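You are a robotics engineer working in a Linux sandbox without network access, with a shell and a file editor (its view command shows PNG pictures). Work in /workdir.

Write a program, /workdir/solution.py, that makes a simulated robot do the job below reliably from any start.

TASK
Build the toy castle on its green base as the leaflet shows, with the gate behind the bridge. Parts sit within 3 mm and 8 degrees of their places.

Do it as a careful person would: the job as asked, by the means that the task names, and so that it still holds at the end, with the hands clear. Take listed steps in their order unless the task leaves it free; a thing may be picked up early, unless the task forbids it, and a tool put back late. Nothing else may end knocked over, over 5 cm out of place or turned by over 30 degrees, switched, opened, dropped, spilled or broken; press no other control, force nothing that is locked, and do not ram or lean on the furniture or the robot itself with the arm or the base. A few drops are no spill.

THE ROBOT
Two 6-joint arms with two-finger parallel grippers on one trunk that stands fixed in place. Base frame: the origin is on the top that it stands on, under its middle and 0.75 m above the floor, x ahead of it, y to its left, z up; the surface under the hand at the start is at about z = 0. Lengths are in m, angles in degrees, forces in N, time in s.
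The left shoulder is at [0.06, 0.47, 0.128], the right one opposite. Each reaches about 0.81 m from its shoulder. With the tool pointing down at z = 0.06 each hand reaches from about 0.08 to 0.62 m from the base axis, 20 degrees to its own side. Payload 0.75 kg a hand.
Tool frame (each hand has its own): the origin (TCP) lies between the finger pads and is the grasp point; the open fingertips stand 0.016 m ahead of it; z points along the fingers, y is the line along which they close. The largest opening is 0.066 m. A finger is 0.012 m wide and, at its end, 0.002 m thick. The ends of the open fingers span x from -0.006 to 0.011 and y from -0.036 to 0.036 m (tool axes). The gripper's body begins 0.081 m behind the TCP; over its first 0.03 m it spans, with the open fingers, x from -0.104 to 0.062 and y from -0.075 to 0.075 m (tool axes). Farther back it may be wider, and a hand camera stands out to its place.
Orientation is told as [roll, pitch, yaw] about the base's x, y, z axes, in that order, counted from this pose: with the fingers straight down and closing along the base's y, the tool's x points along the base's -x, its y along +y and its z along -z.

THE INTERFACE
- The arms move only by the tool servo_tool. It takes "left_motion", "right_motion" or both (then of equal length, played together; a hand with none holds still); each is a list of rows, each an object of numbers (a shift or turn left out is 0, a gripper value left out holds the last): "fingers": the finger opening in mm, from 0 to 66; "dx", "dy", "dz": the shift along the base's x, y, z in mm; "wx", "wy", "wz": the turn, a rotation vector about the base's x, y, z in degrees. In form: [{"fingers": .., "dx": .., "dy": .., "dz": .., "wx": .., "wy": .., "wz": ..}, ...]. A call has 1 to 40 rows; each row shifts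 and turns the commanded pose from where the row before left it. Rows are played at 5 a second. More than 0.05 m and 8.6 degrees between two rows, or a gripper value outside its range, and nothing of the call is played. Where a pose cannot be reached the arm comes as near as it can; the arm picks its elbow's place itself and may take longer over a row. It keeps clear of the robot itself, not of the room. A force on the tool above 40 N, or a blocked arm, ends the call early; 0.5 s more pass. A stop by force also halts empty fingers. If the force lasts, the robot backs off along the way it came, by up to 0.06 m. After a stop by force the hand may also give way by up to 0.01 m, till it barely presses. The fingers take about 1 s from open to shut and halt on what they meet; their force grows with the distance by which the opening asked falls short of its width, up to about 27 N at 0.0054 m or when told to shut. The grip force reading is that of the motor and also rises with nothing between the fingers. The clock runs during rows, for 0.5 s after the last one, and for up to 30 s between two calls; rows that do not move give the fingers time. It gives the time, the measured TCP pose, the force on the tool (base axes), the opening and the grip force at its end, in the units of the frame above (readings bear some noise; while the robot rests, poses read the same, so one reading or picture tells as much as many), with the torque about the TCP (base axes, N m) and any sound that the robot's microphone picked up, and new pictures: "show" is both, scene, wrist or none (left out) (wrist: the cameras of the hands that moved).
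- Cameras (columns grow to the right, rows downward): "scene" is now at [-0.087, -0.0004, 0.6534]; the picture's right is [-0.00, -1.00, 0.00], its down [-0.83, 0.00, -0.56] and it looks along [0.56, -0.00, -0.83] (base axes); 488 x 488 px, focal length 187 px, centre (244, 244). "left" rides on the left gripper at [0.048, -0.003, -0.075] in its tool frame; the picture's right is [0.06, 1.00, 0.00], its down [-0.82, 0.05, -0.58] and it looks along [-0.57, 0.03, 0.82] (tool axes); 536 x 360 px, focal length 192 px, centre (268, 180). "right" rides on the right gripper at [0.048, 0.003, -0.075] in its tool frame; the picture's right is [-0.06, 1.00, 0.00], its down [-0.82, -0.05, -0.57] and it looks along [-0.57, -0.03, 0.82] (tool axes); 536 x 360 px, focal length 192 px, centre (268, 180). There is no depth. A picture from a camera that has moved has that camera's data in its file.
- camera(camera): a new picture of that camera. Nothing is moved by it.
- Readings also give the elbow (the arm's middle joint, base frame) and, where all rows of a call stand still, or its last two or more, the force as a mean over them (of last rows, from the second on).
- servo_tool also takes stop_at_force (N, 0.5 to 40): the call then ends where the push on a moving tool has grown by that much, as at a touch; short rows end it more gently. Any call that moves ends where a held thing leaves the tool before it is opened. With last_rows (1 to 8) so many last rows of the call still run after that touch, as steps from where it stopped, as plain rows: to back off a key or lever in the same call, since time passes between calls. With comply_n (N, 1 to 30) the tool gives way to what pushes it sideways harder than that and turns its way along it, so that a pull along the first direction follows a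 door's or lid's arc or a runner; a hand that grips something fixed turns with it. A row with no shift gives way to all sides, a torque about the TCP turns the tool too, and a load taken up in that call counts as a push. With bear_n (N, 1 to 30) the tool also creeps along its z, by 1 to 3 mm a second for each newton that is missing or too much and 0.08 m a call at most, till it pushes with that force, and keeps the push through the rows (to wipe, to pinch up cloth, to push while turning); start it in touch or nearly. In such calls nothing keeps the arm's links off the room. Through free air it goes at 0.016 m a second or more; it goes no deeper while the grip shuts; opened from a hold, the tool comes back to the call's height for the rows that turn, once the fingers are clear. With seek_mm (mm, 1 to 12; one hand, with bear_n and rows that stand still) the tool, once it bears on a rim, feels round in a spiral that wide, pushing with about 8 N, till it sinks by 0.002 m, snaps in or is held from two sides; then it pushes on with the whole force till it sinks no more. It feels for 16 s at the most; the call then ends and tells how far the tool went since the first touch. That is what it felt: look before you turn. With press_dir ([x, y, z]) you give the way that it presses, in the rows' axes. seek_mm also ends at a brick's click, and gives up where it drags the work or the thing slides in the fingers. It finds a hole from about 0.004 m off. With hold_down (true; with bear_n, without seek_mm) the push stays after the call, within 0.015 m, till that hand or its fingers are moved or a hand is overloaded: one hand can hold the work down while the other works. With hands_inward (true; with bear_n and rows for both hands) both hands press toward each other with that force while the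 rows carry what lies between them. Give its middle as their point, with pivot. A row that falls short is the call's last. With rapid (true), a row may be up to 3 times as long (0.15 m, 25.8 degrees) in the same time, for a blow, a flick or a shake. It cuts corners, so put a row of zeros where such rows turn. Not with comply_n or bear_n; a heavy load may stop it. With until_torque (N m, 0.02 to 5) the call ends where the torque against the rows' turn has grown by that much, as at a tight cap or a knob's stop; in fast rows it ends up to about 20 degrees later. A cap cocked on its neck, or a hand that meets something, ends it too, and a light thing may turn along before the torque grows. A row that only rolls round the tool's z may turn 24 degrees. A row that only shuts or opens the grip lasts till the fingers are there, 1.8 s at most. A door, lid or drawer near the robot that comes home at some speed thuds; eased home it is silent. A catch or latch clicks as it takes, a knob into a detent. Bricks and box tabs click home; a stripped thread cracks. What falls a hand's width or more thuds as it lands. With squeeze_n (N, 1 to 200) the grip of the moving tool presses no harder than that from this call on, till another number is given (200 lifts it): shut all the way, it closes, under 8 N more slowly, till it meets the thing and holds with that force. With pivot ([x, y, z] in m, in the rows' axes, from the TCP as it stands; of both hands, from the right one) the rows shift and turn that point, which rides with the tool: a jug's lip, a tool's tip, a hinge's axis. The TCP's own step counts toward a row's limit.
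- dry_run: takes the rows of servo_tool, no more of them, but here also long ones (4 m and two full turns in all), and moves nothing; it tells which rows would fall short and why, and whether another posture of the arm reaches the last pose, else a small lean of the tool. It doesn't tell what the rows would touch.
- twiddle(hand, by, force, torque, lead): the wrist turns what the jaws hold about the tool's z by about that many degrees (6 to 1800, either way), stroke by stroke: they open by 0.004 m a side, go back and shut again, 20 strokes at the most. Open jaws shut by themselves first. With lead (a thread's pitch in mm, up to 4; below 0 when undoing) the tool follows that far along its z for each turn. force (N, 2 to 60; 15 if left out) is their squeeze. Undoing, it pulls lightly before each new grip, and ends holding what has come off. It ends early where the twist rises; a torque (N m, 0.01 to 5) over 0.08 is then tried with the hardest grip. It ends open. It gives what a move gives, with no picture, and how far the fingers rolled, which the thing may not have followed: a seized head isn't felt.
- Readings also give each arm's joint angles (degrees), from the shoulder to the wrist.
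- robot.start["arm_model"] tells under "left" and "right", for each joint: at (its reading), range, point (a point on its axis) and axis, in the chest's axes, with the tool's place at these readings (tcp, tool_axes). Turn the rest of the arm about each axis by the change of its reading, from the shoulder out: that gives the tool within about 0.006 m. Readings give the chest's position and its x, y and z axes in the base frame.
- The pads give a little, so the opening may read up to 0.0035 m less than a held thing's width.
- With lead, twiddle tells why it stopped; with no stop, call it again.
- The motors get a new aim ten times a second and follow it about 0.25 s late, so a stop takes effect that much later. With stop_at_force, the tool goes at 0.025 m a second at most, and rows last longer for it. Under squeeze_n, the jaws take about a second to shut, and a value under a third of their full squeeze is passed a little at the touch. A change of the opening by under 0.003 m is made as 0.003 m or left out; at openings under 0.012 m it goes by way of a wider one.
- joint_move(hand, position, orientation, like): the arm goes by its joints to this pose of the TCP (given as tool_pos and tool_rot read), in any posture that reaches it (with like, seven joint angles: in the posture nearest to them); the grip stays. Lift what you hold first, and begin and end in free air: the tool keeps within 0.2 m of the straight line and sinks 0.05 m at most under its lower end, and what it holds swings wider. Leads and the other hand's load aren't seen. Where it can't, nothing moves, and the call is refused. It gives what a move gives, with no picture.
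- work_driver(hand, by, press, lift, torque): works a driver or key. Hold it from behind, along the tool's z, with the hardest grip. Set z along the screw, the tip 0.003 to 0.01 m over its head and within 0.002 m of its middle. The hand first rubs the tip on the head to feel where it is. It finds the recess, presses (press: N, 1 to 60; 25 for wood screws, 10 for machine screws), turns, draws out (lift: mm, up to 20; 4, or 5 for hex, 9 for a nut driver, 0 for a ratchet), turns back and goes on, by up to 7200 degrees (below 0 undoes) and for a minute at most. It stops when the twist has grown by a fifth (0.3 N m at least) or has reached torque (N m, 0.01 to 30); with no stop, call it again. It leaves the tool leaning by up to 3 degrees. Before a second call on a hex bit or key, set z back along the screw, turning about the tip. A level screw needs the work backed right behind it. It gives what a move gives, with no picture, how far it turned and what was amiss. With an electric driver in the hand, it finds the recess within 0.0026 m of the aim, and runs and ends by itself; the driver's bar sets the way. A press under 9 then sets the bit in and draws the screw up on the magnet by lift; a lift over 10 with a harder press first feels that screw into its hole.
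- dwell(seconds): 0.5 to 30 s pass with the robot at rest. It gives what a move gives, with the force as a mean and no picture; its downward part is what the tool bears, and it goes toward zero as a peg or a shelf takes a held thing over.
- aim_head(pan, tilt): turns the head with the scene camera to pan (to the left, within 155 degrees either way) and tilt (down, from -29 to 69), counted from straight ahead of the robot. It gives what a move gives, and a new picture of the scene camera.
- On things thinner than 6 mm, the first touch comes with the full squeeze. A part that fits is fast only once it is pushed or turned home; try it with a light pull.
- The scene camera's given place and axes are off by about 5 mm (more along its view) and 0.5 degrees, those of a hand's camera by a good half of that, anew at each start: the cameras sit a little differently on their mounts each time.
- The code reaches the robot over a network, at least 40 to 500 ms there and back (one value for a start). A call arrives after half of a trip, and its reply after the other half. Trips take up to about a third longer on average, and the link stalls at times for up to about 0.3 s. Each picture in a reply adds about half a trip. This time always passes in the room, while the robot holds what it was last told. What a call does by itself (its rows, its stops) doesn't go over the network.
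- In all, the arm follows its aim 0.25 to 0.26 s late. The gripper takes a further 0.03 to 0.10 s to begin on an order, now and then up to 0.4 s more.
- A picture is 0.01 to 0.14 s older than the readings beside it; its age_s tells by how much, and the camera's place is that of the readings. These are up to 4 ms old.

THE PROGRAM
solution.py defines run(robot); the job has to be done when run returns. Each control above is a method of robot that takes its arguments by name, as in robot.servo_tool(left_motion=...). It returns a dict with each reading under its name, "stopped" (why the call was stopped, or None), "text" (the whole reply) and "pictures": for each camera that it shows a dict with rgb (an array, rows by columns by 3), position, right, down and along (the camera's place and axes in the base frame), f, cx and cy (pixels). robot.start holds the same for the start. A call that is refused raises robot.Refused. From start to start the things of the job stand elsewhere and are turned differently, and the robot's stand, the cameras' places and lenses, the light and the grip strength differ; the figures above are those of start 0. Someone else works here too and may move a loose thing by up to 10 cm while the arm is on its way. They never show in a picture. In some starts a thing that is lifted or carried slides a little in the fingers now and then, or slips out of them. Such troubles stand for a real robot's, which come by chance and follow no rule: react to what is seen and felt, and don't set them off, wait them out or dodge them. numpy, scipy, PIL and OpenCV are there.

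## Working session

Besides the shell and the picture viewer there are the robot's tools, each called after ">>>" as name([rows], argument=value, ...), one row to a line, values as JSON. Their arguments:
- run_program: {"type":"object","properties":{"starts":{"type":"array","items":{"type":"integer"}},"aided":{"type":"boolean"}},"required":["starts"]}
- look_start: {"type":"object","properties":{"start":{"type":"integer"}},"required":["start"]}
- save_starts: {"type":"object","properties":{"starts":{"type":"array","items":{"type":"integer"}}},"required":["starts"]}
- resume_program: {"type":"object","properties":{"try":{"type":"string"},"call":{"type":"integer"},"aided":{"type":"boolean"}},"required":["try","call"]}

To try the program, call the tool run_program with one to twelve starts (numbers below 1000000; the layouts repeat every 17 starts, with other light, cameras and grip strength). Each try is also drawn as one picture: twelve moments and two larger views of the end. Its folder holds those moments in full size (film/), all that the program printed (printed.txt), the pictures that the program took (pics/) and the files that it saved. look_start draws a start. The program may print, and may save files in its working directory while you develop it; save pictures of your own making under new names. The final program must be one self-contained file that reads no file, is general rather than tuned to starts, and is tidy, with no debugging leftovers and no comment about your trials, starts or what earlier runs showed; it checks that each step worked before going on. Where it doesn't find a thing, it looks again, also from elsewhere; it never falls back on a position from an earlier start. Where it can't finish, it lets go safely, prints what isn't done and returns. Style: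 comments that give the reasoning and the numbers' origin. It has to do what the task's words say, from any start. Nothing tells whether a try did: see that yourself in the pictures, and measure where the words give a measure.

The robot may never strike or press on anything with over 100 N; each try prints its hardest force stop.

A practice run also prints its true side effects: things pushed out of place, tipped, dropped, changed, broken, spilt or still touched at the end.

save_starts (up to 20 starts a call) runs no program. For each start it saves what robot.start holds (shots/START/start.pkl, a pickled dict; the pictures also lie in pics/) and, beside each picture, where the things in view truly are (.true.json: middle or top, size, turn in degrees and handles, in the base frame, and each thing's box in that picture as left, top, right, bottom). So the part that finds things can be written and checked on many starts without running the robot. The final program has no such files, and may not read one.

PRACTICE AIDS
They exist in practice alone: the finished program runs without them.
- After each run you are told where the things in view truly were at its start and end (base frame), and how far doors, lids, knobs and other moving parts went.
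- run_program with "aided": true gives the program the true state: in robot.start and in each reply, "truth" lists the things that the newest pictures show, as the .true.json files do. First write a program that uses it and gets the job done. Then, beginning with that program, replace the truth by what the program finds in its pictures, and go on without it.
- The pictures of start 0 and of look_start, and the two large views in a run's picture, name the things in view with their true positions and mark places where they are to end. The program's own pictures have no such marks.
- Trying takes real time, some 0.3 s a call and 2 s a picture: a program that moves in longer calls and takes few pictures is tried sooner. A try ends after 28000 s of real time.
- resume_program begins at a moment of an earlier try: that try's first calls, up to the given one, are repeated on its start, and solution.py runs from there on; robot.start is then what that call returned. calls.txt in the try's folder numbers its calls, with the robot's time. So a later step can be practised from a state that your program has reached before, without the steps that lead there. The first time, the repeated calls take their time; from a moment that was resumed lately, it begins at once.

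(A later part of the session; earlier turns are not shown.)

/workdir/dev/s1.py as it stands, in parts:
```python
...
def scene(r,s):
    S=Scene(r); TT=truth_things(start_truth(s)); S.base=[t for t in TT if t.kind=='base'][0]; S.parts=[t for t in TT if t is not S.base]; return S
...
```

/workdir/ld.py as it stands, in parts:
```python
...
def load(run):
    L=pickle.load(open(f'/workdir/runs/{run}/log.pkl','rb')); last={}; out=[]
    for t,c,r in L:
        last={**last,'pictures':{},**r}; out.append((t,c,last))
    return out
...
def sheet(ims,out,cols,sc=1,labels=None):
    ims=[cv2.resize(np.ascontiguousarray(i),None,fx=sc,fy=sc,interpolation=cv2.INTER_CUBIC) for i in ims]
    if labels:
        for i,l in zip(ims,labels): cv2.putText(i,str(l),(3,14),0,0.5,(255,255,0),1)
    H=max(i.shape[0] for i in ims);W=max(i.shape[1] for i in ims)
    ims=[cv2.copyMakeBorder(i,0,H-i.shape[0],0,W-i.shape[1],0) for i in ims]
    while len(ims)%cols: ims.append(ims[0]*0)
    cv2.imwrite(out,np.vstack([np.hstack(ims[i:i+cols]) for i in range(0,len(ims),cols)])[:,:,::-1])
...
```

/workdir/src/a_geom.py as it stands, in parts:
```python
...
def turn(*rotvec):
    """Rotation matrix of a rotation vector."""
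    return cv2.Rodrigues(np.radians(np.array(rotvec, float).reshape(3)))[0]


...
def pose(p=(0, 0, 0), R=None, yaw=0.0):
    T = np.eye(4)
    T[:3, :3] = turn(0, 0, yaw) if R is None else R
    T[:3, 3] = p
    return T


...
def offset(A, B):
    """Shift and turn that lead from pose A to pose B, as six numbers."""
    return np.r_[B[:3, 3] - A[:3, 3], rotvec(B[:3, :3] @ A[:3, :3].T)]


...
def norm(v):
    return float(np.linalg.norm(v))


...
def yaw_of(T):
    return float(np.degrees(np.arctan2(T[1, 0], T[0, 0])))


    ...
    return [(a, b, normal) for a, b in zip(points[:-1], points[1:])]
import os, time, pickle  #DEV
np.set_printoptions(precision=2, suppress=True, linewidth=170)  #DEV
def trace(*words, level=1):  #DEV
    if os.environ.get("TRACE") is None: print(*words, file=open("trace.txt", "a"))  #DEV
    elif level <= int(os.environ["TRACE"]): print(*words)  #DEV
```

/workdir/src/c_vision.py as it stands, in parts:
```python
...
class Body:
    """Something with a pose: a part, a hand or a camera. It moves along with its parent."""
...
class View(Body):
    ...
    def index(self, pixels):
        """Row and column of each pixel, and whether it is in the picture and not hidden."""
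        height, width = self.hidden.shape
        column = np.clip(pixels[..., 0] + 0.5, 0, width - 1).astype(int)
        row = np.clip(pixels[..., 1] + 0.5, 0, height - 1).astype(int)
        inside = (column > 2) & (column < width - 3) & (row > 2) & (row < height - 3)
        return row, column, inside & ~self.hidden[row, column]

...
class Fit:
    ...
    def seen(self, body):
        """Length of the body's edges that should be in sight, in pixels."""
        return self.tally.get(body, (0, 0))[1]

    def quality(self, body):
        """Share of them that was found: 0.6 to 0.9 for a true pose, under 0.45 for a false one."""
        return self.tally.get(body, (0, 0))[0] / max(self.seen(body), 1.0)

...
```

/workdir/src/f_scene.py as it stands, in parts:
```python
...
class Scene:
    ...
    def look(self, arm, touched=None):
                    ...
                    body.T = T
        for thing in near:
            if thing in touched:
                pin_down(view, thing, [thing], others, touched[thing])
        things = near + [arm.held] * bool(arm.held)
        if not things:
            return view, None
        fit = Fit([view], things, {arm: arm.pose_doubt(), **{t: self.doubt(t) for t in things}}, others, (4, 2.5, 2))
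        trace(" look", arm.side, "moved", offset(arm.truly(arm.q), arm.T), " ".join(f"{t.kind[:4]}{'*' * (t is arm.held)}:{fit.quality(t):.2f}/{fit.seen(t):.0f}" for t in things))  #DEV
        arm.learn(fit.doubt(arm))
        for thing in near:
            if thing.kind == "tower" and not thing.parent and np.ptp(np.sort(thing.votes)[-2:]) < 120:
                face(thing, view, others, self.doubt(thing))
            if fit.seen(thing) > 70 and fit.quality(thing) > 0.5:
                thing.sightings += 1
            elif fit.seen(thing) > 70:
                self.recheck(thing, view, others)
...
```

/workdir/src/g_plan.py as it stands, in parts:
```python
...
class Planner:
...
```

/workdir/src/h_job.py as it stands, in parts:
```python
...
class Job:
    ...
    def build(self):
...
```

```bash
cd /workdir; cat src/h_job.py; cat dev/off.py dev/p1.py ld.py
```

```text
from g_plan import *  #DEV


# ---------------------------------------------------------------------------------------------
# The job.
# ---------------------------------------------------------------------------------------------

class Place:
    """Where a part belongs, in the base's frame, and the heights over that at which it has to find
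    a peg or a slot. `on` are the places that hold it."""

    def __init__(self, kind, T, entries, on=()):
        self.kind, self.T, self.entries, self.on = kind, T, entries, on
        self.part = None


def leaflet_steps():
    """The leaflet's steps 2 to 9. Within a step, what is farthest from the hand goes in first."""
    def storey(kind, height, entry, under):
        return {a: Place(kind, pose(polar(STUD_CIRCLE, a, height), yaw=a + 180), [entry], under and [under[a]])
                for a in (0, 240, 120)}

    def wall(kind, a, b):
        return Place(kind, pose((towers[a].T[:3, 3] + towers[b].T[:3, 3]) / 2, yaw=(a + b) / 2 + 90),
                     [TOWER_SHOULDER, 55.3], [towers[a], towers[b]])

    towers = storey("tower", PLATE, 12.1, ())
    turrets = storey("turret", PLATE + TOWER_SHOULDER, 8.2, towers)
    roofs = storey("roof", PLATE + TOWER_SHOULDER + TURRET_CAP, 24, turrets)
    keep = Place("keep", pose((0, 0, PLATE)), [14.2])
    return [*towers.values(), wall("gate", 120, 240), wall("battlement", 240, 0), wall("battlement", 0, 120), keep,
            Place("bridge", pose((np.mean(PINS), 0, PLATE)), [10]), *turrets.values(),
            Place("flag", pose((0, 0, PLATE + KEEP_CAP), yaw=-90), [12.1], [keep]), roofs[120], roofs[0], roofs[240]]


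# Views of the table for the left hand, mirrored for the right: x, y, heading and pitch. They are
# high enough to pass over any part, and turn the wrist enough to tell its joints' zeros apart.
VIEWPOINTS = [(300, 110, -60, 10), (220, 120, 5, 0), (400, 230, -10, 0), (260, 290, 40, -10),
              (140, 220, -20, -10), (330, 400, -100, -5), (290, 250, -140, 5)]
SQUEEZE = 20.0  # N: many times a part's weight, and far from harming it


def hand_pose(arm, x, y, z, heading=0, pitch=0):
    return pose((x, arm.sign * y, z), turn(0, 0, arm.sign * heading) @ turn(0, -pitch, 0) @ DOWN)


class Job:
    def __init__(self, robot):
        self.scene, self.places = Scene(robot), leaflet_steps()
        self.planner = Planner(self.scene)
        self.arms = self.scene.arms

    # Getting about

    def travel(self, arm, goal):
        for other in self.arms:
            if other is not arm:
                self.park(other)
        self.cross(arm, goal)

    def cross(self, arm, goal):
        """Rise into the open and go over to the goal, or to where it is open above the goal."""
        obstacles = self.scene.obstacles(arm)
        start = in_the_open(arm, arm.T, obstacles)
        if start[2, 3] > arm.T[2, 3]:
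            arm.glide(start, 12)
        arm.follow(route(arm, in_the_open(arm, goal, obstacles), obstacles))

    def park(self, arm):
        home = hand_pose(arm, 250, 420, 270)
        if norm(offset(arm.T, home)) > 40:
            self.cross(arm, home)
            arm.anchor()

    # Looking

    def survey(self):
        """Both hands go over their halves of the table. That also teaches them their flaws."""
        for arm in self.arms:
            for x, y, heading, pitch in VIEWPOINTS:
                self.travel(arm, hand_pose(arm, x, y, 235, heading, pitch))
                self.scene.find(arm, self.scene.look(arm)[0])

    # Places

    def error(self, place, part):
        """How far a part is from this place: mm and degrees."""
        goal = self.scene.base.T @ place.T
        errors = [offset(goal @ twin, part.T) for twin in twins(part.kind)]
        return norm(errors[0][:3]), min(norm(error[3:]) for error in errors)

    def seat(self, place):
        """The pose to aim at. Pegs and slots have about 1 mm of play, so it follows the parts that
        hold it, as far as it must. Towers go a little outward to make room for the walls."""
        T = self.scene.base.T @ place.T
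        under = [holder.part.T for holder in place.on]
        if place.kind == "tower":
            return T @ pose((-0.5, 0, 0))
        if len(under) == 2:
            slots = [min((carry(tower, polar(29, a)) for a in (-30, 30)), key=lambda p: norm(p - T[:3, 3])) for tower in under]
            along = (slots[0] - slots[1]) * np.sign((slots[0] - slots[1]) @ T[:3, 0])
            return pose([*((slots[0] + slots[1]) / 2)[:2], T[2, 3]], yaw=np.degrees(np.arctan2(along[1], along[0])))
        if under:
            aside = (under[0][:3, 3] - T[:3, 3]) * [1, 1, 0]
            twist = offset(T, under[0])[5] / 2 if place.kind == "turret" else 0
            return shifted(T, aside - unit(aside) * min(norm(aside), 0.4)) @ pose(yaw=twist)
        return T

    # Handling

    def take(self, move):
        arm, part, grip = move.arm, move.part, grips(move.part.kind)[move.grip]
        expected = part.T
        self.travel(arm, backed(part.T @ grip.T, grip.back))
        arm.set_fingers(grip.width + WIDER)
        for distance in (grip.back, 0):
            arm.glide(backed(part.T @ grip.T, distance), 15)
            _, fit = self.scene.look(arm)
            if self.scene.missing() or norm(offset(expected, part.T)) > 12 or fit.quality(part) < 0.4:
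                raise Trouble(f"things are not where they were, near the {part.kind}")
        arm.settle(part.T @ grip.T, 1.2)
        trace(" grasp error", offset(arm.T, part.T @ grip.T))  #DEV
        arm.set_fingers(0, squeeze_n=SQUEEZE)
        trace(" closed", arm.opening, grip.width, arm.squeeze)  #DEV
        if not -4.5 < arm.opening - grip.width < 2.5:
            raise Trouble(f"the fingers have not shut on the {part.kind} as they should")
        # The pads have centred and squared it; along them it is where it was seen.
        off = offset(np.eye(4), inverse(arm.T) @ part.T @ grip.T) * [1, 0, 1, 0, 1, part.kind == "flag"]
        part.T, part.parent, arm.held = arm.T @ as_pose(off) @ inverse(grip.T), arm, part
        arm.glide(shifted(arm.T, 30 * UP), 10)

    def put(self, arm, seat, entries):
        """Lower the held part to the pose that seat() gives, and let go of it there."""
        part, scene = arm.held, self.scene

        def above(height):
            return shifted(seat(), height * UP) @ inverse(part.T) @ arm.T

        def foot():
            return carry(inverse(arm.T), part.T[:3, 3])

        fine = 0.5 if len(entries) == 2 else 0.8
        self.travel(arm, above(entries[0] + 25))
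        scene.look(arm)
        for attempt in range(5):
            arm.glide(above(entries[0] + 5), 10)
            for _ in range(3):
                arm.settle(above(entries[0] + 5), fine, foot())
                scene.look(arm)
                trace(" hover error", offset(part.T, shifted(seat(), (entries[0] + 5) * UP)))  #DEV
                if arm.miss(above(entries[0] + 5), foot()) < 3 * fine:
                    break
            arm.settle(above(entries[0] + 5), fine, foot())
            trace(" entry error", offset(part.T, shifted(seat(), (entries[0] + 5) * UP)))  #DEV
            for height in [entry - 5 for entry in entries if entry > 20] + [0]:
                goal = above(height)
                arm.glide(goal, 5, learn_sag=False)
                trace(" down to", height, "left", offset(arm.T, goal))  #DEV
                if arm.T[2, 3] - goal[2, 3] > 3:
                    break
            else:
                scene.look(arm, {scene.base: spread((2, 2, 0.02, 0.02, 0.02, 1))})
                trace(" seated error", offset(part.T, seat()))  #DEV
                if abs(offset(part.T, seat())[2]) < 3:
                    break
            arm.glide(above(entries[0] + 8), 10)
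            scene.look(arm, {scene.base: spread((2, 2, 0.02, 0.02, 0.02, 1))})
        else:
            raise Trouble(f"the {part.kind} does not go in")
        back = TIP[2] - carry(inverse(arm.T) @ part.T, part.shape.corners)[:, 2].min() + 20
        arm.set_fingers(arm.opening + RELEASE + 1)
        part.parent = arm.held = None
        # It drops the last bit and stands level.
        goal = seat()
        part.T = pose([*part.T[:2, 3], goal[2, 3]], turn(0, 0, offset(goal, part.T)[5]) @ goal[:3, :3])
        arm.glide(backed(arm.T, max(back, 55)), 15)

    def choose(self, place):
        """The next move toward filling this place, and whether it ends there. Like parts are
        shared out among the places that are left so that all of them come easiest."""
        scene, planner = self.scene, self.planner
        places = [other for other in self.places if other.kind == place.kind and not other.part]
        starts = [Stand(scene, part, part.T) for part in scene.parts if part.kind == place.kind and not part.parent]
        ends = [[Stand(scene, starts[0].part, self.seat(other) @ twin, other.entries[0] + 25, RELEASE)
                 for twin in twins(place.kind)] for other in places]
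        moves = [[planner.move(start, stands) for stands in ends] for start in starts]
        costs = [[min(move.cost, 15) if lean_of(start.T) < 20 else 15 for move in row] for start, row in zip(starts, moves)]
        shares = itertools.permutations(range(len(starts)))
        first = min(shares, key=lambda share: sum(costs[n][m] for m, n in enumerate(share[:len(places)])))[0]
        if costs[first][0] < 15:
            return moves[first][0], True
        return planner.detour(starts[first], ends[0]), False

    def fill(self, place):
        """One move toward filling this place."""
        scene = self.scene
        move, direct = self.choose(place)
        if move.cost == np.inf:
            raise Trouble(f"no way is found to take a {place.kind}")
        arm, part = move.arm, move.part
        trace("MOVE", place.kind, arm.side, "direct" if direct else "detour", f"cost {move.cost:.1f}", "from", part.T[:3, 3], "to", move.goal[:3, 3], "pitch", np.degrees(np.arcsin(-(move.goal @ grips(part.kind)[move.grip].T)[2, :2])))  #DEV
        twin = inverse(self.seat(place)) @ move.goal
        self.planner.tried[part, arm, move.grip] += 1
        self.take(move)
        if direct:
            self.put(arm, lambda: self.seat(place) @ twin, place.entries)
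            part.parent, place.part = scene.base, part
            scene.look(arm, {part: spread((1.5, 1.5, 1, 1, 1, 3))})
            trace("PLACED", place.kind, np.array(self.error(place, part)))  #DEV
        else:
            self.put(arm, lambda: move.goal, [0])
            scene.look(arm, {part: spread((2, 2, 0.02, 0.02, 0.02, 3))})

    def build(self):
        for arm in self.arms:
            arm.anchor()
        for arm in self.arms:
            self.park(arm)
        self.scene.find_base()
        self.survey()
        trace("missing", self.scene.missing(), [(p.kind, p.sightings) for p in self.scene.parts])  #DEV
        for place in self.places:
            while not place.part:
                self.fill(place)
        for arm in self.arms:
            self.park(arm)


def run(robot):
    Job(robot).build()
"""offline helpers"""
import sys,os,glob,json,pickle,time
sys.path[:0]=['/workdir/src','/workdir']
os.environ.setdefault('TRACE','1')
import importlib
for m in sorted(glob.glob('/workdir/src/*.py')): last=importlib.import_module(os.path.basename(m)[:-3])
globals().update({k:v for k,v in vars(last).items() if not k.startswith('__')})
import ld
KIND={'castle base':'base','grey tower':'tower','cream turret':'turret','white keep':'keep','red flag':'flag','beige gate':'gate','grey battlement':'battlement','brown bridge':'bridge','brown roof':'roof'}
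def truth_pose(t):
    k=KIND[t['name']]; c=np.array(t['centre'])*1000; y=t['yaw']
    off={'tower':(3.5,1.5,0),'flag':(9.5,0,0)}.get(k,(0,0,0)); p=c-turn(0,0,y)@off; p[2]=t['foot_top_z'][0]*1000
    return k,pose(p,yaw=y+{'base':90,'tower':30,'turret':90,'keep':90,'bridge':90}.get(k,0))
def start_truth(s):
    tr={}
    for f in glob.glob(f'/workdir/shots/{s%17}/pics/*.true.json'):
        t=json.load(open(f)); t=t if isinstance(t,list) else t['things']
        for x in t: tr[(x['name'],tuple(x['centre'][:2]))]=x
    return list(tr.values())
def truth_things(tr): return [Thing(*truth_pose(t)) for t in tr if t['name'] in KIND]
def start_of(s): return pickle.load(open(f'/workdir/shots/{s}/start.pkl','rb'))
def overlay(view,bodies,sc=2,flip=True,blockers=None):
    im=view.rgb.copy(); im[view.hidden]=im[view.hidden]*0.7+[0,0,50]
    im=cv2.resize((255*(im.clip(0,255)/255)**0.7).astype('u1'),None,fx=sc,fy=sc,interpolation=cv2.INTER_CUBIC)
    for b in bodies:
        for p in view.edge_points(b,blockers or bodies,3.0)[1]:
            x,y=((p+0.5)*sc-0.5).round().astype(int); im[y:y+1+(sc>2),x:x+1+(sc>2)]=(0,255,255) if b.parent is None or not isinstance(b.parent,Arm) else (255,255,0)
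    return im[::-1,::-1] if flip else im
def wrapd(a,m): return (a+m/2)%m-m/2
"""dry planning on the true layouts"""
import sys; sys.path.insert(0,'/workdir/dev')
import os; os.environ['TRACE']='0'
from off import *
class R: pass
def job_of(s):
    r=R(); r.start=start_of(s); J=Job(r); S=J.scene; TT=truth_things(start_truth(s))
    S.base=[t for t in TT if t.kind=='base'][0]; S.parts=[t for t in TT if t is not S.base]
    if len(S.parts)<15: S.parts.append(Thing('flag',pose((490,290,0),yaw=-90)))
    v=View(r.start['pictures']['scene'],camera_pose(r.start['pictures']['scene']))
    l=search('leaflet',1,v,cells((415,640),(-220,220)),upright('leaflet'),[S.base]); S.leaflet=l[0][1] if l else Thing('leaflet',pose((530,0,0)))
    for a in S.arms: jump(a,hand_pose(a,250,420,270))
    return J
def cross(a,g,o):
    jump(a,in_the_open(a,a.T,o)); return route(a,in_the_open(a,g,o),o)
def jump(a,T): a.arrive(T)
if __name__=='__main__':
  for s in map(int,sys.argv[1:]):
    J=job_of(s); S=J.scene; out=[]
    cov=[0]*len(S.parts)
    for a in S.arms:
        for x,y,h,p in VIEWPOINTS:
            T=hand_pose(a,x,y,235,h,p); assert a.spare(a.joints_for(T))>5,(x,y,a.joints_for(T))
            v=View(J.scene.robot.start['pictures'][a.side],T@a.mount); v.hidden|=v.cover(fingers_at(T,66),3)
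            for k,t in enumerate(S.parts): cov[k]+=v.share(t)>0.8 and norm(t.middle()-v.T[:3,3])<430
    print('START',s,'cover',[(t.kind,t.T[:2,3].round().tolist(),int(c)) for t,c in zip(S.parts,cov) if c<2])
    for place in J.places:
        for it in range(3):
            t0=time.time()
            parts=[p for p in S.parts if p.kind==place.kind and not p.parent]
            if not parts: print('  none',place.kind); break
            m,direct=J.choose(place); rise=place.entries[0]+25
            if m.cost==np.inf: print('  FAIL',place.kind); place.part=parts[0]; parts[0].T=J.seat(place); parts[0].parent=S.base; break
            t1=time.time(); a=m.arm; g=grips(place.kind)[m.grip]; part=m.part
            for o in S.arms:
                if o is not a: jump(o,hand_pose(o,250,420,270))
            try:
                p1=cross(a,backed(part.T@g.T,g.back),S.obstacles(a)); jump(a,part.T@g.T); a.opening=g.width; a.held=part; part.parent=a; jump(a,shifted(a.T,30*UP))
                p2=cross(a,shifted(m.goal,(rise if direct else 25)*UP)@g.T,S.obstacles(a))
            except Trouble as e: print('  ',place.kind,a.held,e); p1=p2=[a.T]
            a.held=None; part.T=m.goal; part.parent=None; jump(a,backed(m.goal@g.T,g.back))
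            out.append(f"{place.kind[:4]}{'' if direct else '~'}/{a.side[0]} c{m.cost:.1f} p{np.degrees(np.arcsin(-(m.goal@g.T)[2,0])):.0f} n{len(p1)},{len(p2)} z{max(T[2,3] for T in p2):.0f} t{t1-t0:.1f},{time.time()-t1:.1f}")
            if direct: part.parent=S.base; place.part=part; break
    print(' | '.join(o for o in out if '~' in o or o[:4]=='roof' or float(o.split()[1][1:])>3.5))
import pickle,numpy as np,cv2
def load(run):
    L=pickle.load(open(f'/workdir/runs/{run}/log.pkl','rb')); last={}; out=[]
    for t,c,r in L:
        last={**last,'pictures':{},**r}; out.append((t,c,last))
    return out
def pics(L,tag=None):
    out=[]
    for i,(t,c,r) in enumerate(L):
        for cam,p in (r.get('pictures') or {}).items():
            if tag is None or t==tag or (tag.endswith('*') and t.startswith(tag[:-1])): out.append((i,t,cam,p,r))
    return out
def sheet(ims,out,cols,sc=1,labels=None):
    ims=[cv2.resize(np.ascontiguousarray(i),None,fx=sc,fy=sc,interpolation=cv2.INTER_CUBIC) for i in ims]
    if labels:
        for i,l in zip(ims,labels): cv2.putText(i,str(l),(3,14),0,0.5,(255,255,0),1)
    H=max(i.shape[0] for i in ims);W=max(i.shape[1] for i in ims)
    ims=[cv2.copyMakeBorder(i,0,H-i.shape[0],0,W-i.shape[1],0) for i in ims]
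    while len(ims)%cols: ims.append(ims[0]*0)
    cv2.imwrite(out,np.vstack([np.hstack(ims[i:i+cols]) for i in range(0,len(ims),cols)])[:,:,::-1])
def grid(im,x0,y0,x1,y1,sc,ga=1.0,step=20):
    """upright crop with pixel grid (upright coords: u'=536-u, v'=360-v; pixel edges at integers)"""
    c=(255*(im[::-1,::-1][y0:y1,x0:x1]/255.)**ga).astype('u1')
    c=cv2.resize(c,None,fx=sc,fy=sc,interpolation=cv2.INTER_CUBIC)
    for x in range(-(-x0//step)*step,x1,step):
        cv2.putText(c,str(x),(int((x-x0)*sc)-10,10),0,0.35,(255,255,0),1)
        for y in range(-(-y0//step)*step,y1,step): cv2.circle(c,(int((x-x0)*sc),int((y-y0)*sc)),1,(0,255,255),-1)
    for y in range(-(-y0//step)*step,y1,step): cv2.putText(c,str(y),(0,int((y-y0)*sc)+4),0,0.35,(255,255,0),1)
    return c
```

View /workdir/start0/pics/000_scene.png

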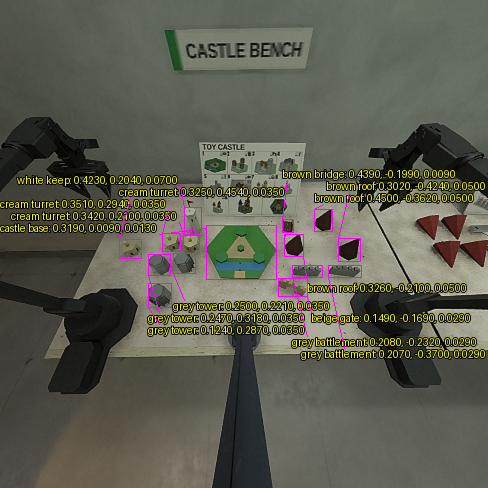

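```bash
cd /workdir; cat > build.py <<'EOF'
"""build.py [final]: concatenate src/*.py into solution.py"""
import glob,re,sys
final='final' in sys.argv
out=[]
for f in sorted(glob.glob('/workdir/src/*.py')):
    if final and f.endswith('_dev.py'): continue
    for l in open(f).read().rstrip('\n').split('\n'):
        if re.match(r'from [a-z]_\w+ import \*\s+#DEV',l): continue
        if final and l.endswith('#DEV'): continue
        out.append(l)
    out+=['','']
s=re.sub(r'\n{4,}','\n\n\n','\n'.join(out)).rstrip('\n')+'\n'
open('/workdir/solution.py' if len(sys.argv)<3 else sys.argv[2],'w').write(s)
compile(s,'solution.py','exec'); print(len(s.split('\n')),'lines')
EOF
cat > src/z_dev.py <<'EOF'
from h_job import *  #DEV
import io, traceback

KIND = {'castle base': 'base', 'grey tower': 'tower', 'cream turret': 'turret', 'white keep': 'keep', 'red flag': 'flag', 'beige gate': 'gate', 'grey battlement': 'battlement', 'brown bridge': 'bridge', 'brown roof': 'roof'}


def truth_pose(t):
    k = KIND[t['name']]; c = np.array(t['centre']) * 1000; y = t['yaw']
    off = {'tower': (3.5, 1.5, 0), 'flag': (9.5, 0, 0)}.get(k, (0, 0, 0)); p = c - turn(0, 0, y) @ off; p[2] = t['foot_top_z'][0] * 1000
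    return k, pose(p, yaw=y + {'base': 90, 'tower': 30, 'turret': 90, 'keep': 90, 'bridge': 90}.get(k, 0))


class Logged:
    def __init__(self, robot):
        self.robot, self.start, self.Refused, self.log, self.first = robot, robot.start, robot.Refused, [], 0
        self.log.append(("start", {}, robot.start))

    def __getattr__(self, name):
        def call(**kw):
            try:
                reply = getattr(self.robot, name)(**kw)
            except self.Refused as e:
                self.log.append((name, kw, str(e))); DEV["call"] += 1
                raise
            slim = dict(reply)
            slim["pictures"] = {c: {k: v for k, v in p.items() if k != "rgb"} for c, p in (reply.get("pictures") or {}).items()}
            self.log.append((name, kw, slim)); DEV["call"] += 1
            DEV["time"] = reply.get("time_s", DEV["time"])
            if "truth" in reply and name == "camera":
                DEV["truth"] = [truth_pose(t) for t in reply["truth"] if t["name"] in KIND]
            return reply
        return call

    def save(self):
        pickle.dump(self.log, open("log.pkl", "wb"))


def shared(robot):
    table = {"robot": robot, "GRIPPER": GRIPPER, "PEDESTAL": PEDESTAL, "POST": CAMERA_POST}
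    table.update(SHAPES)
    return table


def snapshot(job):
    if os.environ.get("TRACE") is not None: return
    names = {id(v): k for k, v in shared(job.scene.robot).items()}
    class P(pickle.Pickler):
        def persistent_id(self, o): return names.get(id(o))
    os.makedirs("snaps", exist_ok=True)
    P(open(f"snaps/{DEV['call']:04d}.pkl", "wb")).dump(job)
    job.scene.robot.save()


def restore(path, robot):
    table = shared(robot)
    class U(pickle.Unpickler):
        def persistent_load(self, k): return table[k]
        def find_class(self, module, name): return globals()[name] if name in globals() and not module.startswith(("numpy", "collections")) else super().find_class(module, name)
    DEV["call"] = int(os.path.basename(path)[:4])
    return U(open(path, "rb")).load()


DEV["snapshot"] = snapshot
plain_run = run


def run(robot):
    robot = Logged(robot)
    try:
        if robot.start.get("time_s", 0) > 1 and os.path.exists("/workdir/resume.txt"):
            restore(open("/workdir/resume.txt").read().strip(), robot).finish()
        else:
            plain_run(robot)
    except Exception:
        traceback.print_exc(); trace(traceback.format_exc())
    finally:
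        robot.save()
        trace("END cpu", time.process_time())
EOF
python - <<'EOF'
import re
p='/workdir/src/a_geom.py'; s=open(p).read()
i=s.index('import os, time, pickle')
s=s[:i]+'''import os, time, pickle  #DEV
np.set_printoptions(precision=2, suppress=True, linewidth=170)  #DEV
DEV = {"call": 0, "time": 0.0, "truth": [], "snapshot": lambda job: None}  #DEV
def trace(*words, level=1):  #DEV
    if os.environ.get("TRACE") is None: print(f"{DEV['call']:4d} {DEV['time']:6.1f}", *words, file=open("trace.txt", "a")) if level < 3 else None  #DEV
    elif level <= int(os.environ["TRACE"]): print(f"{DEV['call']:4d}", *words)  #DEV
def versus(thing):  #DEV
    ts = [T for k, T in DEV["truth"] if k == thing.kind]  #DEV
    if not ts: return ""  #DEV
    T = min(ts, key=lambda T: norm(T[:3, 3] - thing.T[:3, 3]))  #DEV
    m = {"gate": 180, "battlement": 180, "bridge": 180, "keep": 60, "turret": 60, "roof": 60}.get(thing.kind, 360)  #DEV
    return "(%.1f %.1f %.1f | %.1f)" % (*(thing.T[:3, 3] - T[:3, 3]), (yaw_of(thing.T) - yaw_of(T) + m / 2) % m - m / 2)  #DEV
'''
open(p,'w').write(s)
p='/workdir/src/f_scene.py'; s=open(p).read()
s=s.replace('''{fit.quality(t):.2f}/{fit.seen(t):.0f}" for t in things))''','''{fit.quality(t):.2f}/{fit.seen(t):.0f}{versus(t) if t is arm.held or t is self.base or t in touched else ''}" for t in things))''')
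open(p,'w').write(s)
p='/workdir/src/h_job.py'; s=open(p).read()
s=s.replace('''[(p.kind, p.sightings) for p in self.scene.parts])  #DEV
        for place in self.places:
            while not place.part:
''','''[(p.kind, p.sightings) for p in self.scene.parts])  #DEV
        self.finish()

    def finish(self):
        for place in self.places:
            while not place.part:
                DEV["snapshot"](self)  #DEV
''')
s=s.replace('''trace(" grasp error", offset(arm.T, part.T @ grip.T))''','''trace(" grasp error", offset(arm.T, part.T @ grip.T), versus(part))''')
open(p,'w').write(s)
EOF
sed -i "s#^KIND=.*##" dev/off.py; python build.py; python -c "
import time;t=time.time()
import solution;print(time.time()-t)"; ls runs/006_start3 | head -20; head -5 runs/006_start3/calls.txt
```

```text
1693 lines
0.8846752643585205
calls.txt
film
film.png
log.pkl
pics
printed.txt
solution.py
1 1.5 s joint_move
2 4.8 s servo_tool
3 8.1 s servo_tool
4 11.4 s servo_tool
5 14.8 s servo_tool
```

>>> run_program(starts=[0], aided=true)

```text
start 0: the program ran to its end; ended at 80 s after 54 calls; force stops 0; side effects: none; picture: runs/007_start0/film.png
truly, at the start (base frame, m): castle base middle [0.319, 0.009, 0.013], turned -92.0 degrees; grey tower middle [0.25, 0.221, 0.035], turned -115.0 degrees; cream turret middle [0.342, 0.21, 0.035], turned -86.0 degrees; brown roof middle [0.326, -0.21, 0.05], turned -46.0 degrees; grey tower middle [0.247, 0.318, 0.035], turned 30.0 degrees; cream turret middle [0.351, 0.294, 0.035], turned -93.0 degrees; brown roof middle [0.45, -0.362, 0.05], turned -22.0 degrees; grey tower middle [0.124, 0.287, 0.035], turned 155.0 degrees; cream turret middle [0.325, 0.454, 0.035], turned -96.0 degrees; brown roof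 middle [0.302, -0.424, 0.05], turned -70.0 degrees; beige gate middle [0.149, -0.169, 0.029], turned -116.0 degrees; grey battlement middle [0.208, -0.232, 0.029], turned -96.0 degrees; grey battlement middle [0.207, -0.37, 0.029], turned -99.0 degrees; white keep middle [0.423, 0.204, 0.07], turned -107.0 degrees; brown bridge middle [0.439, -0.199, 0.009], turned -98.0 degrees
truly, at the end (base frame, m): castle base middle [0.319, 0.009, 0.013], turned -92.0 degrees; grey tower middle [0.25, 0.221, 0.035], turned -115.0 degrees; cream turret middle [0.342, 0.21, 0.035], turned -86.0 degrees; brown roof middle [0.326, -0.21, 0.05], turned -46.0 degrees; grey tower middle [0.247, 0.318, 0.035], turned 30.0 degrees; cream turret middle [0.351, 0.294, 0.035], turned -93.0 degrees; brown roof middle [0.45, -0.362, 0.05], turned -22.0 degrees; grey tower middle [0.124, 0.287, 0.035], turned 155.0 degrees; cream turret middle [0.325, 0.454, 0.035], turned -96.0 degrees; brown roof middle [0.302, -0.424, 0.05], turned -70.0 degrees; beige gate middle [0.149, -0.169, 0.029], turned -116.0 degrees; grey battlement middle [0.208, -0.232, 0.029], turned -96.0 degrees; grey battlement middle [0.207, -0.37, 0.029], turned -99.0 degrees; white keep middle [0.423, 0.204, 0.07], turned -107.0 degrees; brown bridge middle [0.439, -0.199, 0.009], turned -98.0 degrees; leaflet middle [0.599, -0.041, 0.133], turned -92.0 degrees
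Traceback (most recent call last):
  File "solution.py", line 1687, in run
    plain_run(robot)
    ~~~~~~~~~^^^^^^^
  File "solution.py", line 1613, in run
    Job(robot).build()
    ~~~~~~~~~~~~~~~~^^
  File "solution.py", line 1601, in build
    self.finish()
    ~~~~~~~~~~~^^
  File "solution.py", line 1606, in finish
    DEV["snapshot"](self)  #DEV
    ~~~~~~~~~~~~~~~^^^^^^
  File "solution.py", line 1664, in snapshot
    P(open(f"snaps/{DEV['call']:04d}.pkl", "wb")).dump(job)
    ~~~~~~~~~~~~~~~~~~~~~~~~~~~~~~~~~~~~~~~~~~~~~~~~~~^^^^^
_pickle.PicklingError: Can't pickle <class '<run_path>.Job'>: import of module '<run_path>' failed
```

```bash
cd /workdir; python - <<'EOF'
p='/workdir/src/z_dev.py'; s=open(p).read()
s=s.replace('''    table.update(SHAPES)
''','''    table.update(SHAPES)
    table.update({"class " + k: v for k, v in globals().items() if isinstance(v, type) and v.__module__ in (Job.__module__, Arm.__module__, Scene.__module__, Planner.__module__, Body.__module__)})
''')
s=s.replace('''        def find_class(self, module, name): return globals()[name] if name in globals() and not module.startswith(("numpy", "collections")) else super().find_class(module, name)
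''','')
open(p,'w').write(s)
EOF
python build.py; cut -c1-260 runs/007_start0/trace.txt | head -70
```

```text
1693 lines
   0    0.0 mount left [ 45.31  -4.82 -73.93] [np.float64(0.95), np.float64(0.94)]
   0    0.0 mount right [ 42.94  -0.36 -70.86] [np.float64(0.92), np.float64(0.92)]
   9    9.3 base [319.58  10.48  -0.01] -1.4495795656974573 leaflet [510.09 -33.23   0.  ]
  12   15.2  look left moved [-0.61  3.24 -2.48  0.85 -0.47 -1.31] base:0.89/1164(0.6 1.5 -0.0 | 0.6)
  12   15.2   found keep [420.58 206.34  -0.01] 44 lean 0 211
  15   19.8  look left moved [ 0.29 -1.14 -0.23  0.09 -0.18  0.06] base:0.89/1112(0.5 1.5 -0.0 | 0.6) keep:0.79/264
  15   19.8   found tower [125.1  285.1   -0.01] 127 lean 0 109
  15   19.8   found tower [241.23 315.14  -0.  ] 60 lean 0 75
  15   19.8   found roof [ 330.19 -210.37   -0.  ] 13 lean 0 63
  15   19.8   found tower [246.91 225.08   0.01] -24 lean 0 56
  15   19.8   found turret [339.7  211.78   0.  ] 6 lean 0 45
  18   24.4  look left moved [-0.7   1.23  1.17 -0.23  0.17  0.02] base:0.93/877(0.5 1.3 -0.0 | 0.6) keep:0.66/235 turr:0.98/178
  18   24.4   found turret [347.85 295.84  -0.  ] -2 lean 0 82
  21   28.3  look left moved [-0.4  -0.23  0.7   0.01 -0.02  0.06] base:0.88/669(0.8 0.9 -0.0 | 0.6) towe:0.67/263 towe:0.70/181 towe:0.53/171 turr:0.85/138 turr:0.82/175
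  21   28.3   found turret [319.03 456.52   0.  ] 55 lean 0 53
  24   32.4  look left moved [ 0.66  0.59 -0.02 -0.05  0.12 -0.08] base:0.84/542(0.7 1.2 -0.0 | 0.7) keep:0.81/237 towe:0.58/208 towe:0.87/83 towe:0.75/209 turr:0.76/178 turr:0.81/129 turr:0.70/44
  27   38.1  look left moved [-1.13  0.26 -0.47  0.12 -0.1  -0.  ] keep:0.74/268 towe:0.70/182 towe:0.79/193 turr:0.72/144 turr:0.79/144 turr:0.89/198
  30   41.6  look left moved [-0.33  0.86  0.13 -0.16 -0.12  0.13] base:0.91/708(0.7 0.9 -0.0 | 0.7) keep:0.90/307 towe:0.89/90 towe:0.72/293 towe:0.74/198 turr:0.92/251 turr:1.00/87
  36   55.1  look right moved [ 1.62 -6.49 -1.1   0.38  3.73  3.86] base:0.88/1059(0.7 0.8 -0.0 | 0.7) keep:0.81/222 roof:0.86/116 turr:0.84/126
  36   55.1   found bridge [ 443.   -196.77    0.  ] 173 lean 0 109
  39   59.8  look right moved [ 0.08 -0.86 -1.14 -0.34 -0.18 -0.07] base:0.89/1118(0.7 0.9 -0.0 | 0.7) roof:0.71/176 towe:0.85/144 turr:0.80/321 brid:0.67/57
  39   59.8   found gate [ 152.46 -170.56   -0.  ] 65 lean 0 96
  39   59.8   found battlement [ 212.58 -370.91   -0.  ] 82 lean 0 91
  39   59.8   found battlement [ 212.16 -233.51   -0.  ] 86 lean 0 58
  42   63.9  look right moved [ 1.84 -0.04  1.41  0.09  0.25  0.19] base:0.90/812(0.4 1.2 -0.0 | 0.7) roof:0.65/328 brid:0.77/115
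  42   63.9   found roof [ 456.92 -360.33   -0.  ] 39 lean 0 111
  45   67.6  look right moved [-0.73 -0.22  1.09 -0.02 -0.03 -0.08] base:0.89/482(1.0 2.4 -0.0 | 0.6) roof:0.64/264 batt:0.92/172 batt:0.73/224 roof:0.53/167
  45   67.6   found roof [ 309.81 -425.29   -0.  ] 51 lean 0 43
  48   71.5  look right moved [-0.26 -0.41  0.66 -0.09  0.04 -0.06] base:0.84/569(0.9 1.7 -0.0 | 0.5) roof:0.66/178 brid:0.62/56 gate:0.88/183 batt:0.77/257 batt:0.79/223 roof:1.00/30
  51   77.0  look right moved [ 1.11 -0.75  0.53 -0.17 -0.08 -0.03] roof:0.73/255 brid:0.83/62 gate:0.77/218 batt:0.88/193 batt:0.76/203 roof:0.64/274 roof:0.72/353
  54   80.2  look right moved [ 0.04  1.14  0.28 -0.25 -0.04  0.05] base:0.90/615(1.0 1.9 -0.0 | 0.6) roof:0.69/349 brid:0.92/74 gate:0.73/229 batt:0.82/509 batt:0.79/280
  54   80.2 missing {'flag': 1} [('keep', 6), ('tower', 3), ('tower', 4), ('roof', 7), ('tower', 5), ('turret', 7), ('turret', 4), ('turret', 1), ('bridge', 2), ('gate', 3), ('battlement', 4), ('battlement', 4), ('roof', 2), ('roof', 1)]
  54   80.2 Traceback (most recent call last):
  File "solution.py", line 1687, in run
    plain_run(robot)
    ~~~~~~~~~^^^^^^^
  File "solution.py", line 1613, in run
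    Job(robot).build()
    ~~~~~~~~~~~~~~~~^^
  File "solution.py", line 1601, in build
    self.finish()
    ~~~~~~~~~~~^^
  File "solution.py", line 1606, in finish
    DEV["snapshot"](self)  #DEV
    ~~~~~~~~~~~~~~~^^^^^^
  File "solution.py", line 1664, in snapshot
    P(open(f"snaps/{DEV['call']:04d}.pkl", "wb")).dump(job)
    ~~~~~~~~~~~~~~~~~~~~~~~~~~~~~~~~~~~~~~~~~~~~~~~~~~^^^^^
_pickle.PicklingError: Can't pickle <class '<run_path>.Job'>: import of module '<run_path>' failed

  54   80.2 END cpu 10.473433366
```

```bash
cd /workdir; cat > dev/rl.py <<'EOF'
"""run logs"""
import pickle,cv2,glob,numpy as np
def rundir(r): return glob.glob(f'/workdir/runs/{int(r):03d}_*')[0] if str(r).isdigit() else glob.glob(f'/workdir/runs/{r}*')[0]
def rlog(r): return pickle.load(open(rundir(r)+'/log.pkl','rb'))
def rgb(r,n): return cv2.imread(glob.glob(f'{rundir(r)}/pics/{n:03d}_*.png')[0])[:,:,::-1].copy()
EOF
python - <<'EOF'
import sys; sys.path.insert(0,'dev')
from rl import *
L=rlog(7)
for n,(name,kw,r) in enumerate(L):
    if name=='camera': print(n,kw,[(t['centre'],t['yaw']) for t in r['truth'] if 'flag' in t['name']])
import ld
ld.sheet([rgb(7,n)[::-1,::-1] for n in (12,18,21,24,27,30)],'tmp/a.png',3,labels=(12,18,21,24,27,30))
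EOF
ls runs/007_start0/pics | head -40
```

```text
9 {'camera': 'scene'} []
12 {'camera': 'left'} [([0.547, 0.238, 0.035], -93.0)]
15 {'camera': 'left'} [([0.547, 0.238, 0.035], -93.0)]
18 {'camera': 'left'} [([0.547, 0.238, 0.035], -93.0)]
21 {'camera': 'left'} []
24 {'camera': 'left'} [([0.547, 0.238, 0.035], -93.0)]
27 {'camera': 'left'} []
30 {'camera': 'left'} []
36 {'camera': 'right'} [([0.547, 0.238, 0.035], -93.0)]
39 {'camera': 'right'} [([0.547, 0.238, 0.035], -93.0)]
42 {'camera': 'right'} []
45 {'camera': 'right'} []
48 {'camera': 'right'} [([0.547, 0.238, 0.035], -93.0)]
51 {'camera': 'right'} [([0.547, 0.238, 0.035], -93.0)]
54 {'camera': 'right'} []
000_left.json
000_left.png
000_right.json
000_right.png
000_scene.json
000_scene.png
010_scene.json
010_scene.png
014_left.json
014_left.png
017_left.json
017_left.png
021_left.json
021_left.png
025_left.json
025_left.png
028_left.json
028_left.png
032_left.json
032_left.png
035_left.json
035_left.png
042_right.json
042_right.png
046_right.json
046_right.png
050_right.json
050_right.png
054_right.json
054_right.png
057_right.json
057_right.png
061_right.json
061_right.png
064_right.json
064_right.pngTraceback (most recent call last):
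  File "<stdin>", line 7, in <module>
  File "/workdir/dev/rl.py", line 5, in rgb
    def rgb(r,n): return cv2.imread(glob.glob(f'{rundir(r)}/pics/{n:03d}_*.png')[0])[:,:,::-1].copy()
                                    ~~~~~~~~~~~~~~~~~~~~~~~~~~~~~~~~~~~~~~~~~~~~^^^
IndexError: list index out of range
```

View /workdir/tmp/a.png

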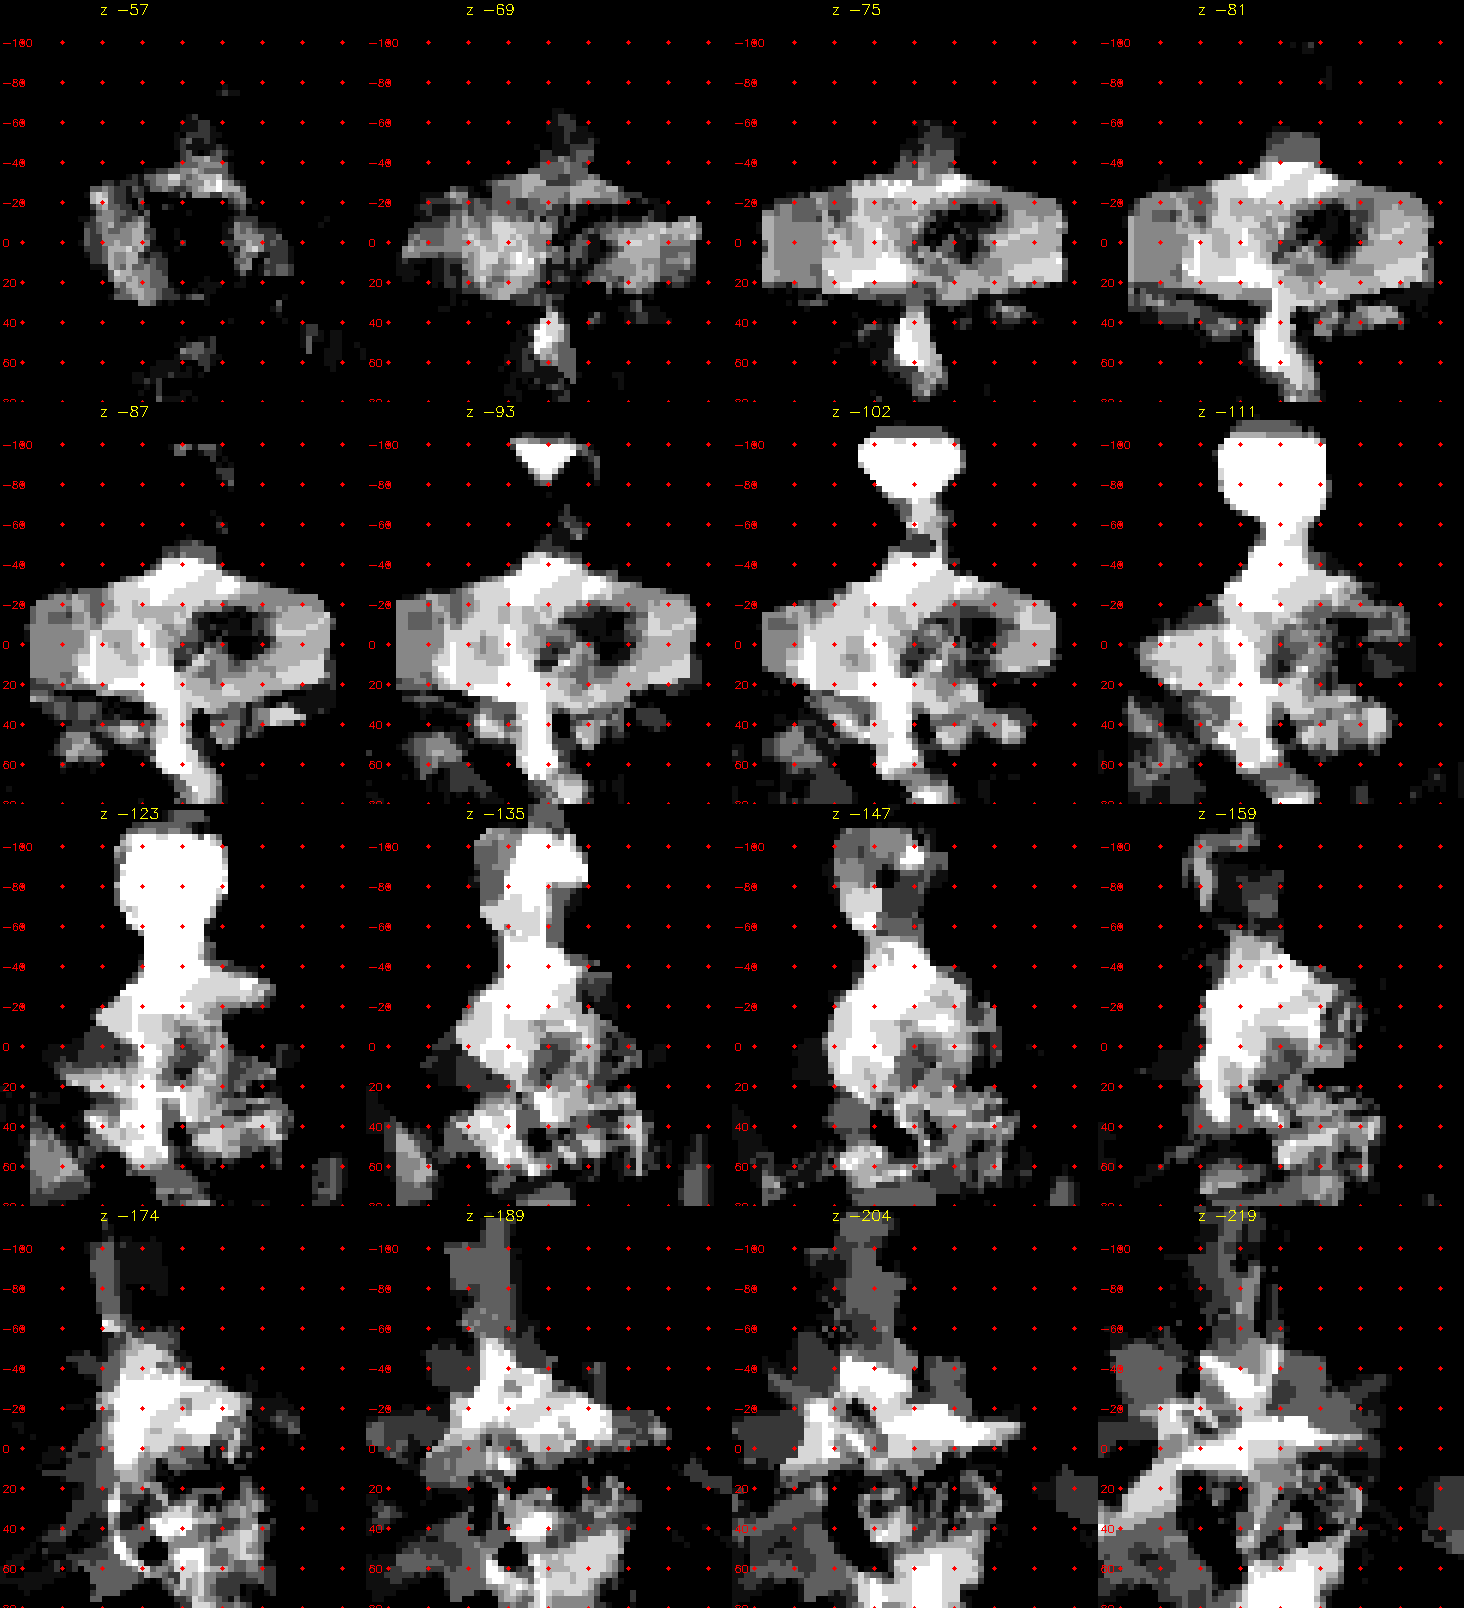

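```bash
cd /workdir; cat > dev/rl.py <<'EOF'
"""run logs and offline replay"""
import sys; sys.path.insert(0,'/workdir/dev')
import pickle,cv2,glob,os,numpy as np,functools
def rundir(r): return glob.glob(f'/workdir/runs/{int(r):03d}_*')[0]
@functools.cache
def rlog(r): return pickle.load(open(rundir(r)+'/log.pkl','rb'))
@functools.cache
def picmap(r):
    fs=[f for f in sorted(glob.glob(rundir(r)+'/pics/*.png'),key=lambda f:int(os.path.basename(f).split('_')[0]))]
    ns=[n for n,(name,kw,rep) in enumerate(rlog(r)) if n and isinstance(rep,dict) and rep['pictures']]
    return dict(zip(ns[::-1],fs[::-1]))
def first(r):
    t=open(rundir(r)+'/trace.txt').readline().split()[0]; return int(t) if rlog(r)[0][2]['time_s']>1 else 0
def rgb(r,n): return cv2.imread(picmap(r)[n-first(r)])[:,:,::-1].copy()
class Done(BaseException): pass
class Replay:
    """returns the logged replies from call n on"""
    class Refused(Exception): pass
    def __init__(s,r,n=None,stop=10**9):
        s.r,s.L,s.k0=r,rlog(r),first(r); s.n=s.k0 if n is None else n; s.start=s.L[0][2]; s.stop=stop
    def __getattr__(s,name):
        def call(**kw):
            import off
            if s.n>=s.stop or s.n+1-s.k0>=len(s.L): raise Done('end')
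            nm,k,rep=s.L[s.n+1-s.k0]
            if nm!=name: raise Done(f'diverged at {s.n+1}: {name} vs {nm}')
            s.n+=1; off.DEV['call']=s.n
            if isinstance(rep,str): raise s.Refused(rep)
            rep=dict(rep); rep['pictures']={c:{**p,'rgb':rgb(s.r,s.n)} for c,p in rep['pictures'].items()}
            if 'truth' in rep and name=='camera': off.DEV['truth']=[off.truth_pose(t) for t in rep['truth'] if t['name'] in off.KIND]
            return rep
        return call
def replay(r,stop,hook=None):
    """the job as it was after call `stop`; hook(scene,arm,view,fit) runs after each look"""
    import off
    snaps=[f for f in sorted(glob.glob(rundir(r)+'/snaps/*.pkl')) if int(f[-8:-4])<stop]
    old=off.Scene.look
    def look(self,arm,*a,**k):
        out=old(self,arm,*a,**k)
        if hook: hook(self,arm,*out)
        return out
    off.Scene.look=look
    try:
        if snaps:
            R=Replay(r,int(snaps[-1][-8:-4]),stop); job=off.restore(snaps[-1],R); job.finish()
        else:
            R=Replay(r,None,stop); job=off.Job(R); job.build()
    except Done as e: print(e)
    except off.Trouble as e: print('Trouble',e)
    finally: off.Scene.look=old
    return job
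EOF
python - <<'EOF'
import sys; sys.path.insert(0,'dev')
from rl import *
import ld
ld.sheet([rgb(7,n)[::-1,::-1] for n in (12,18,21,24,27,30)],'tmp/a.png',3,labels=(12,18,21,24,27,30))
EOF
```

```text
(no output)
```

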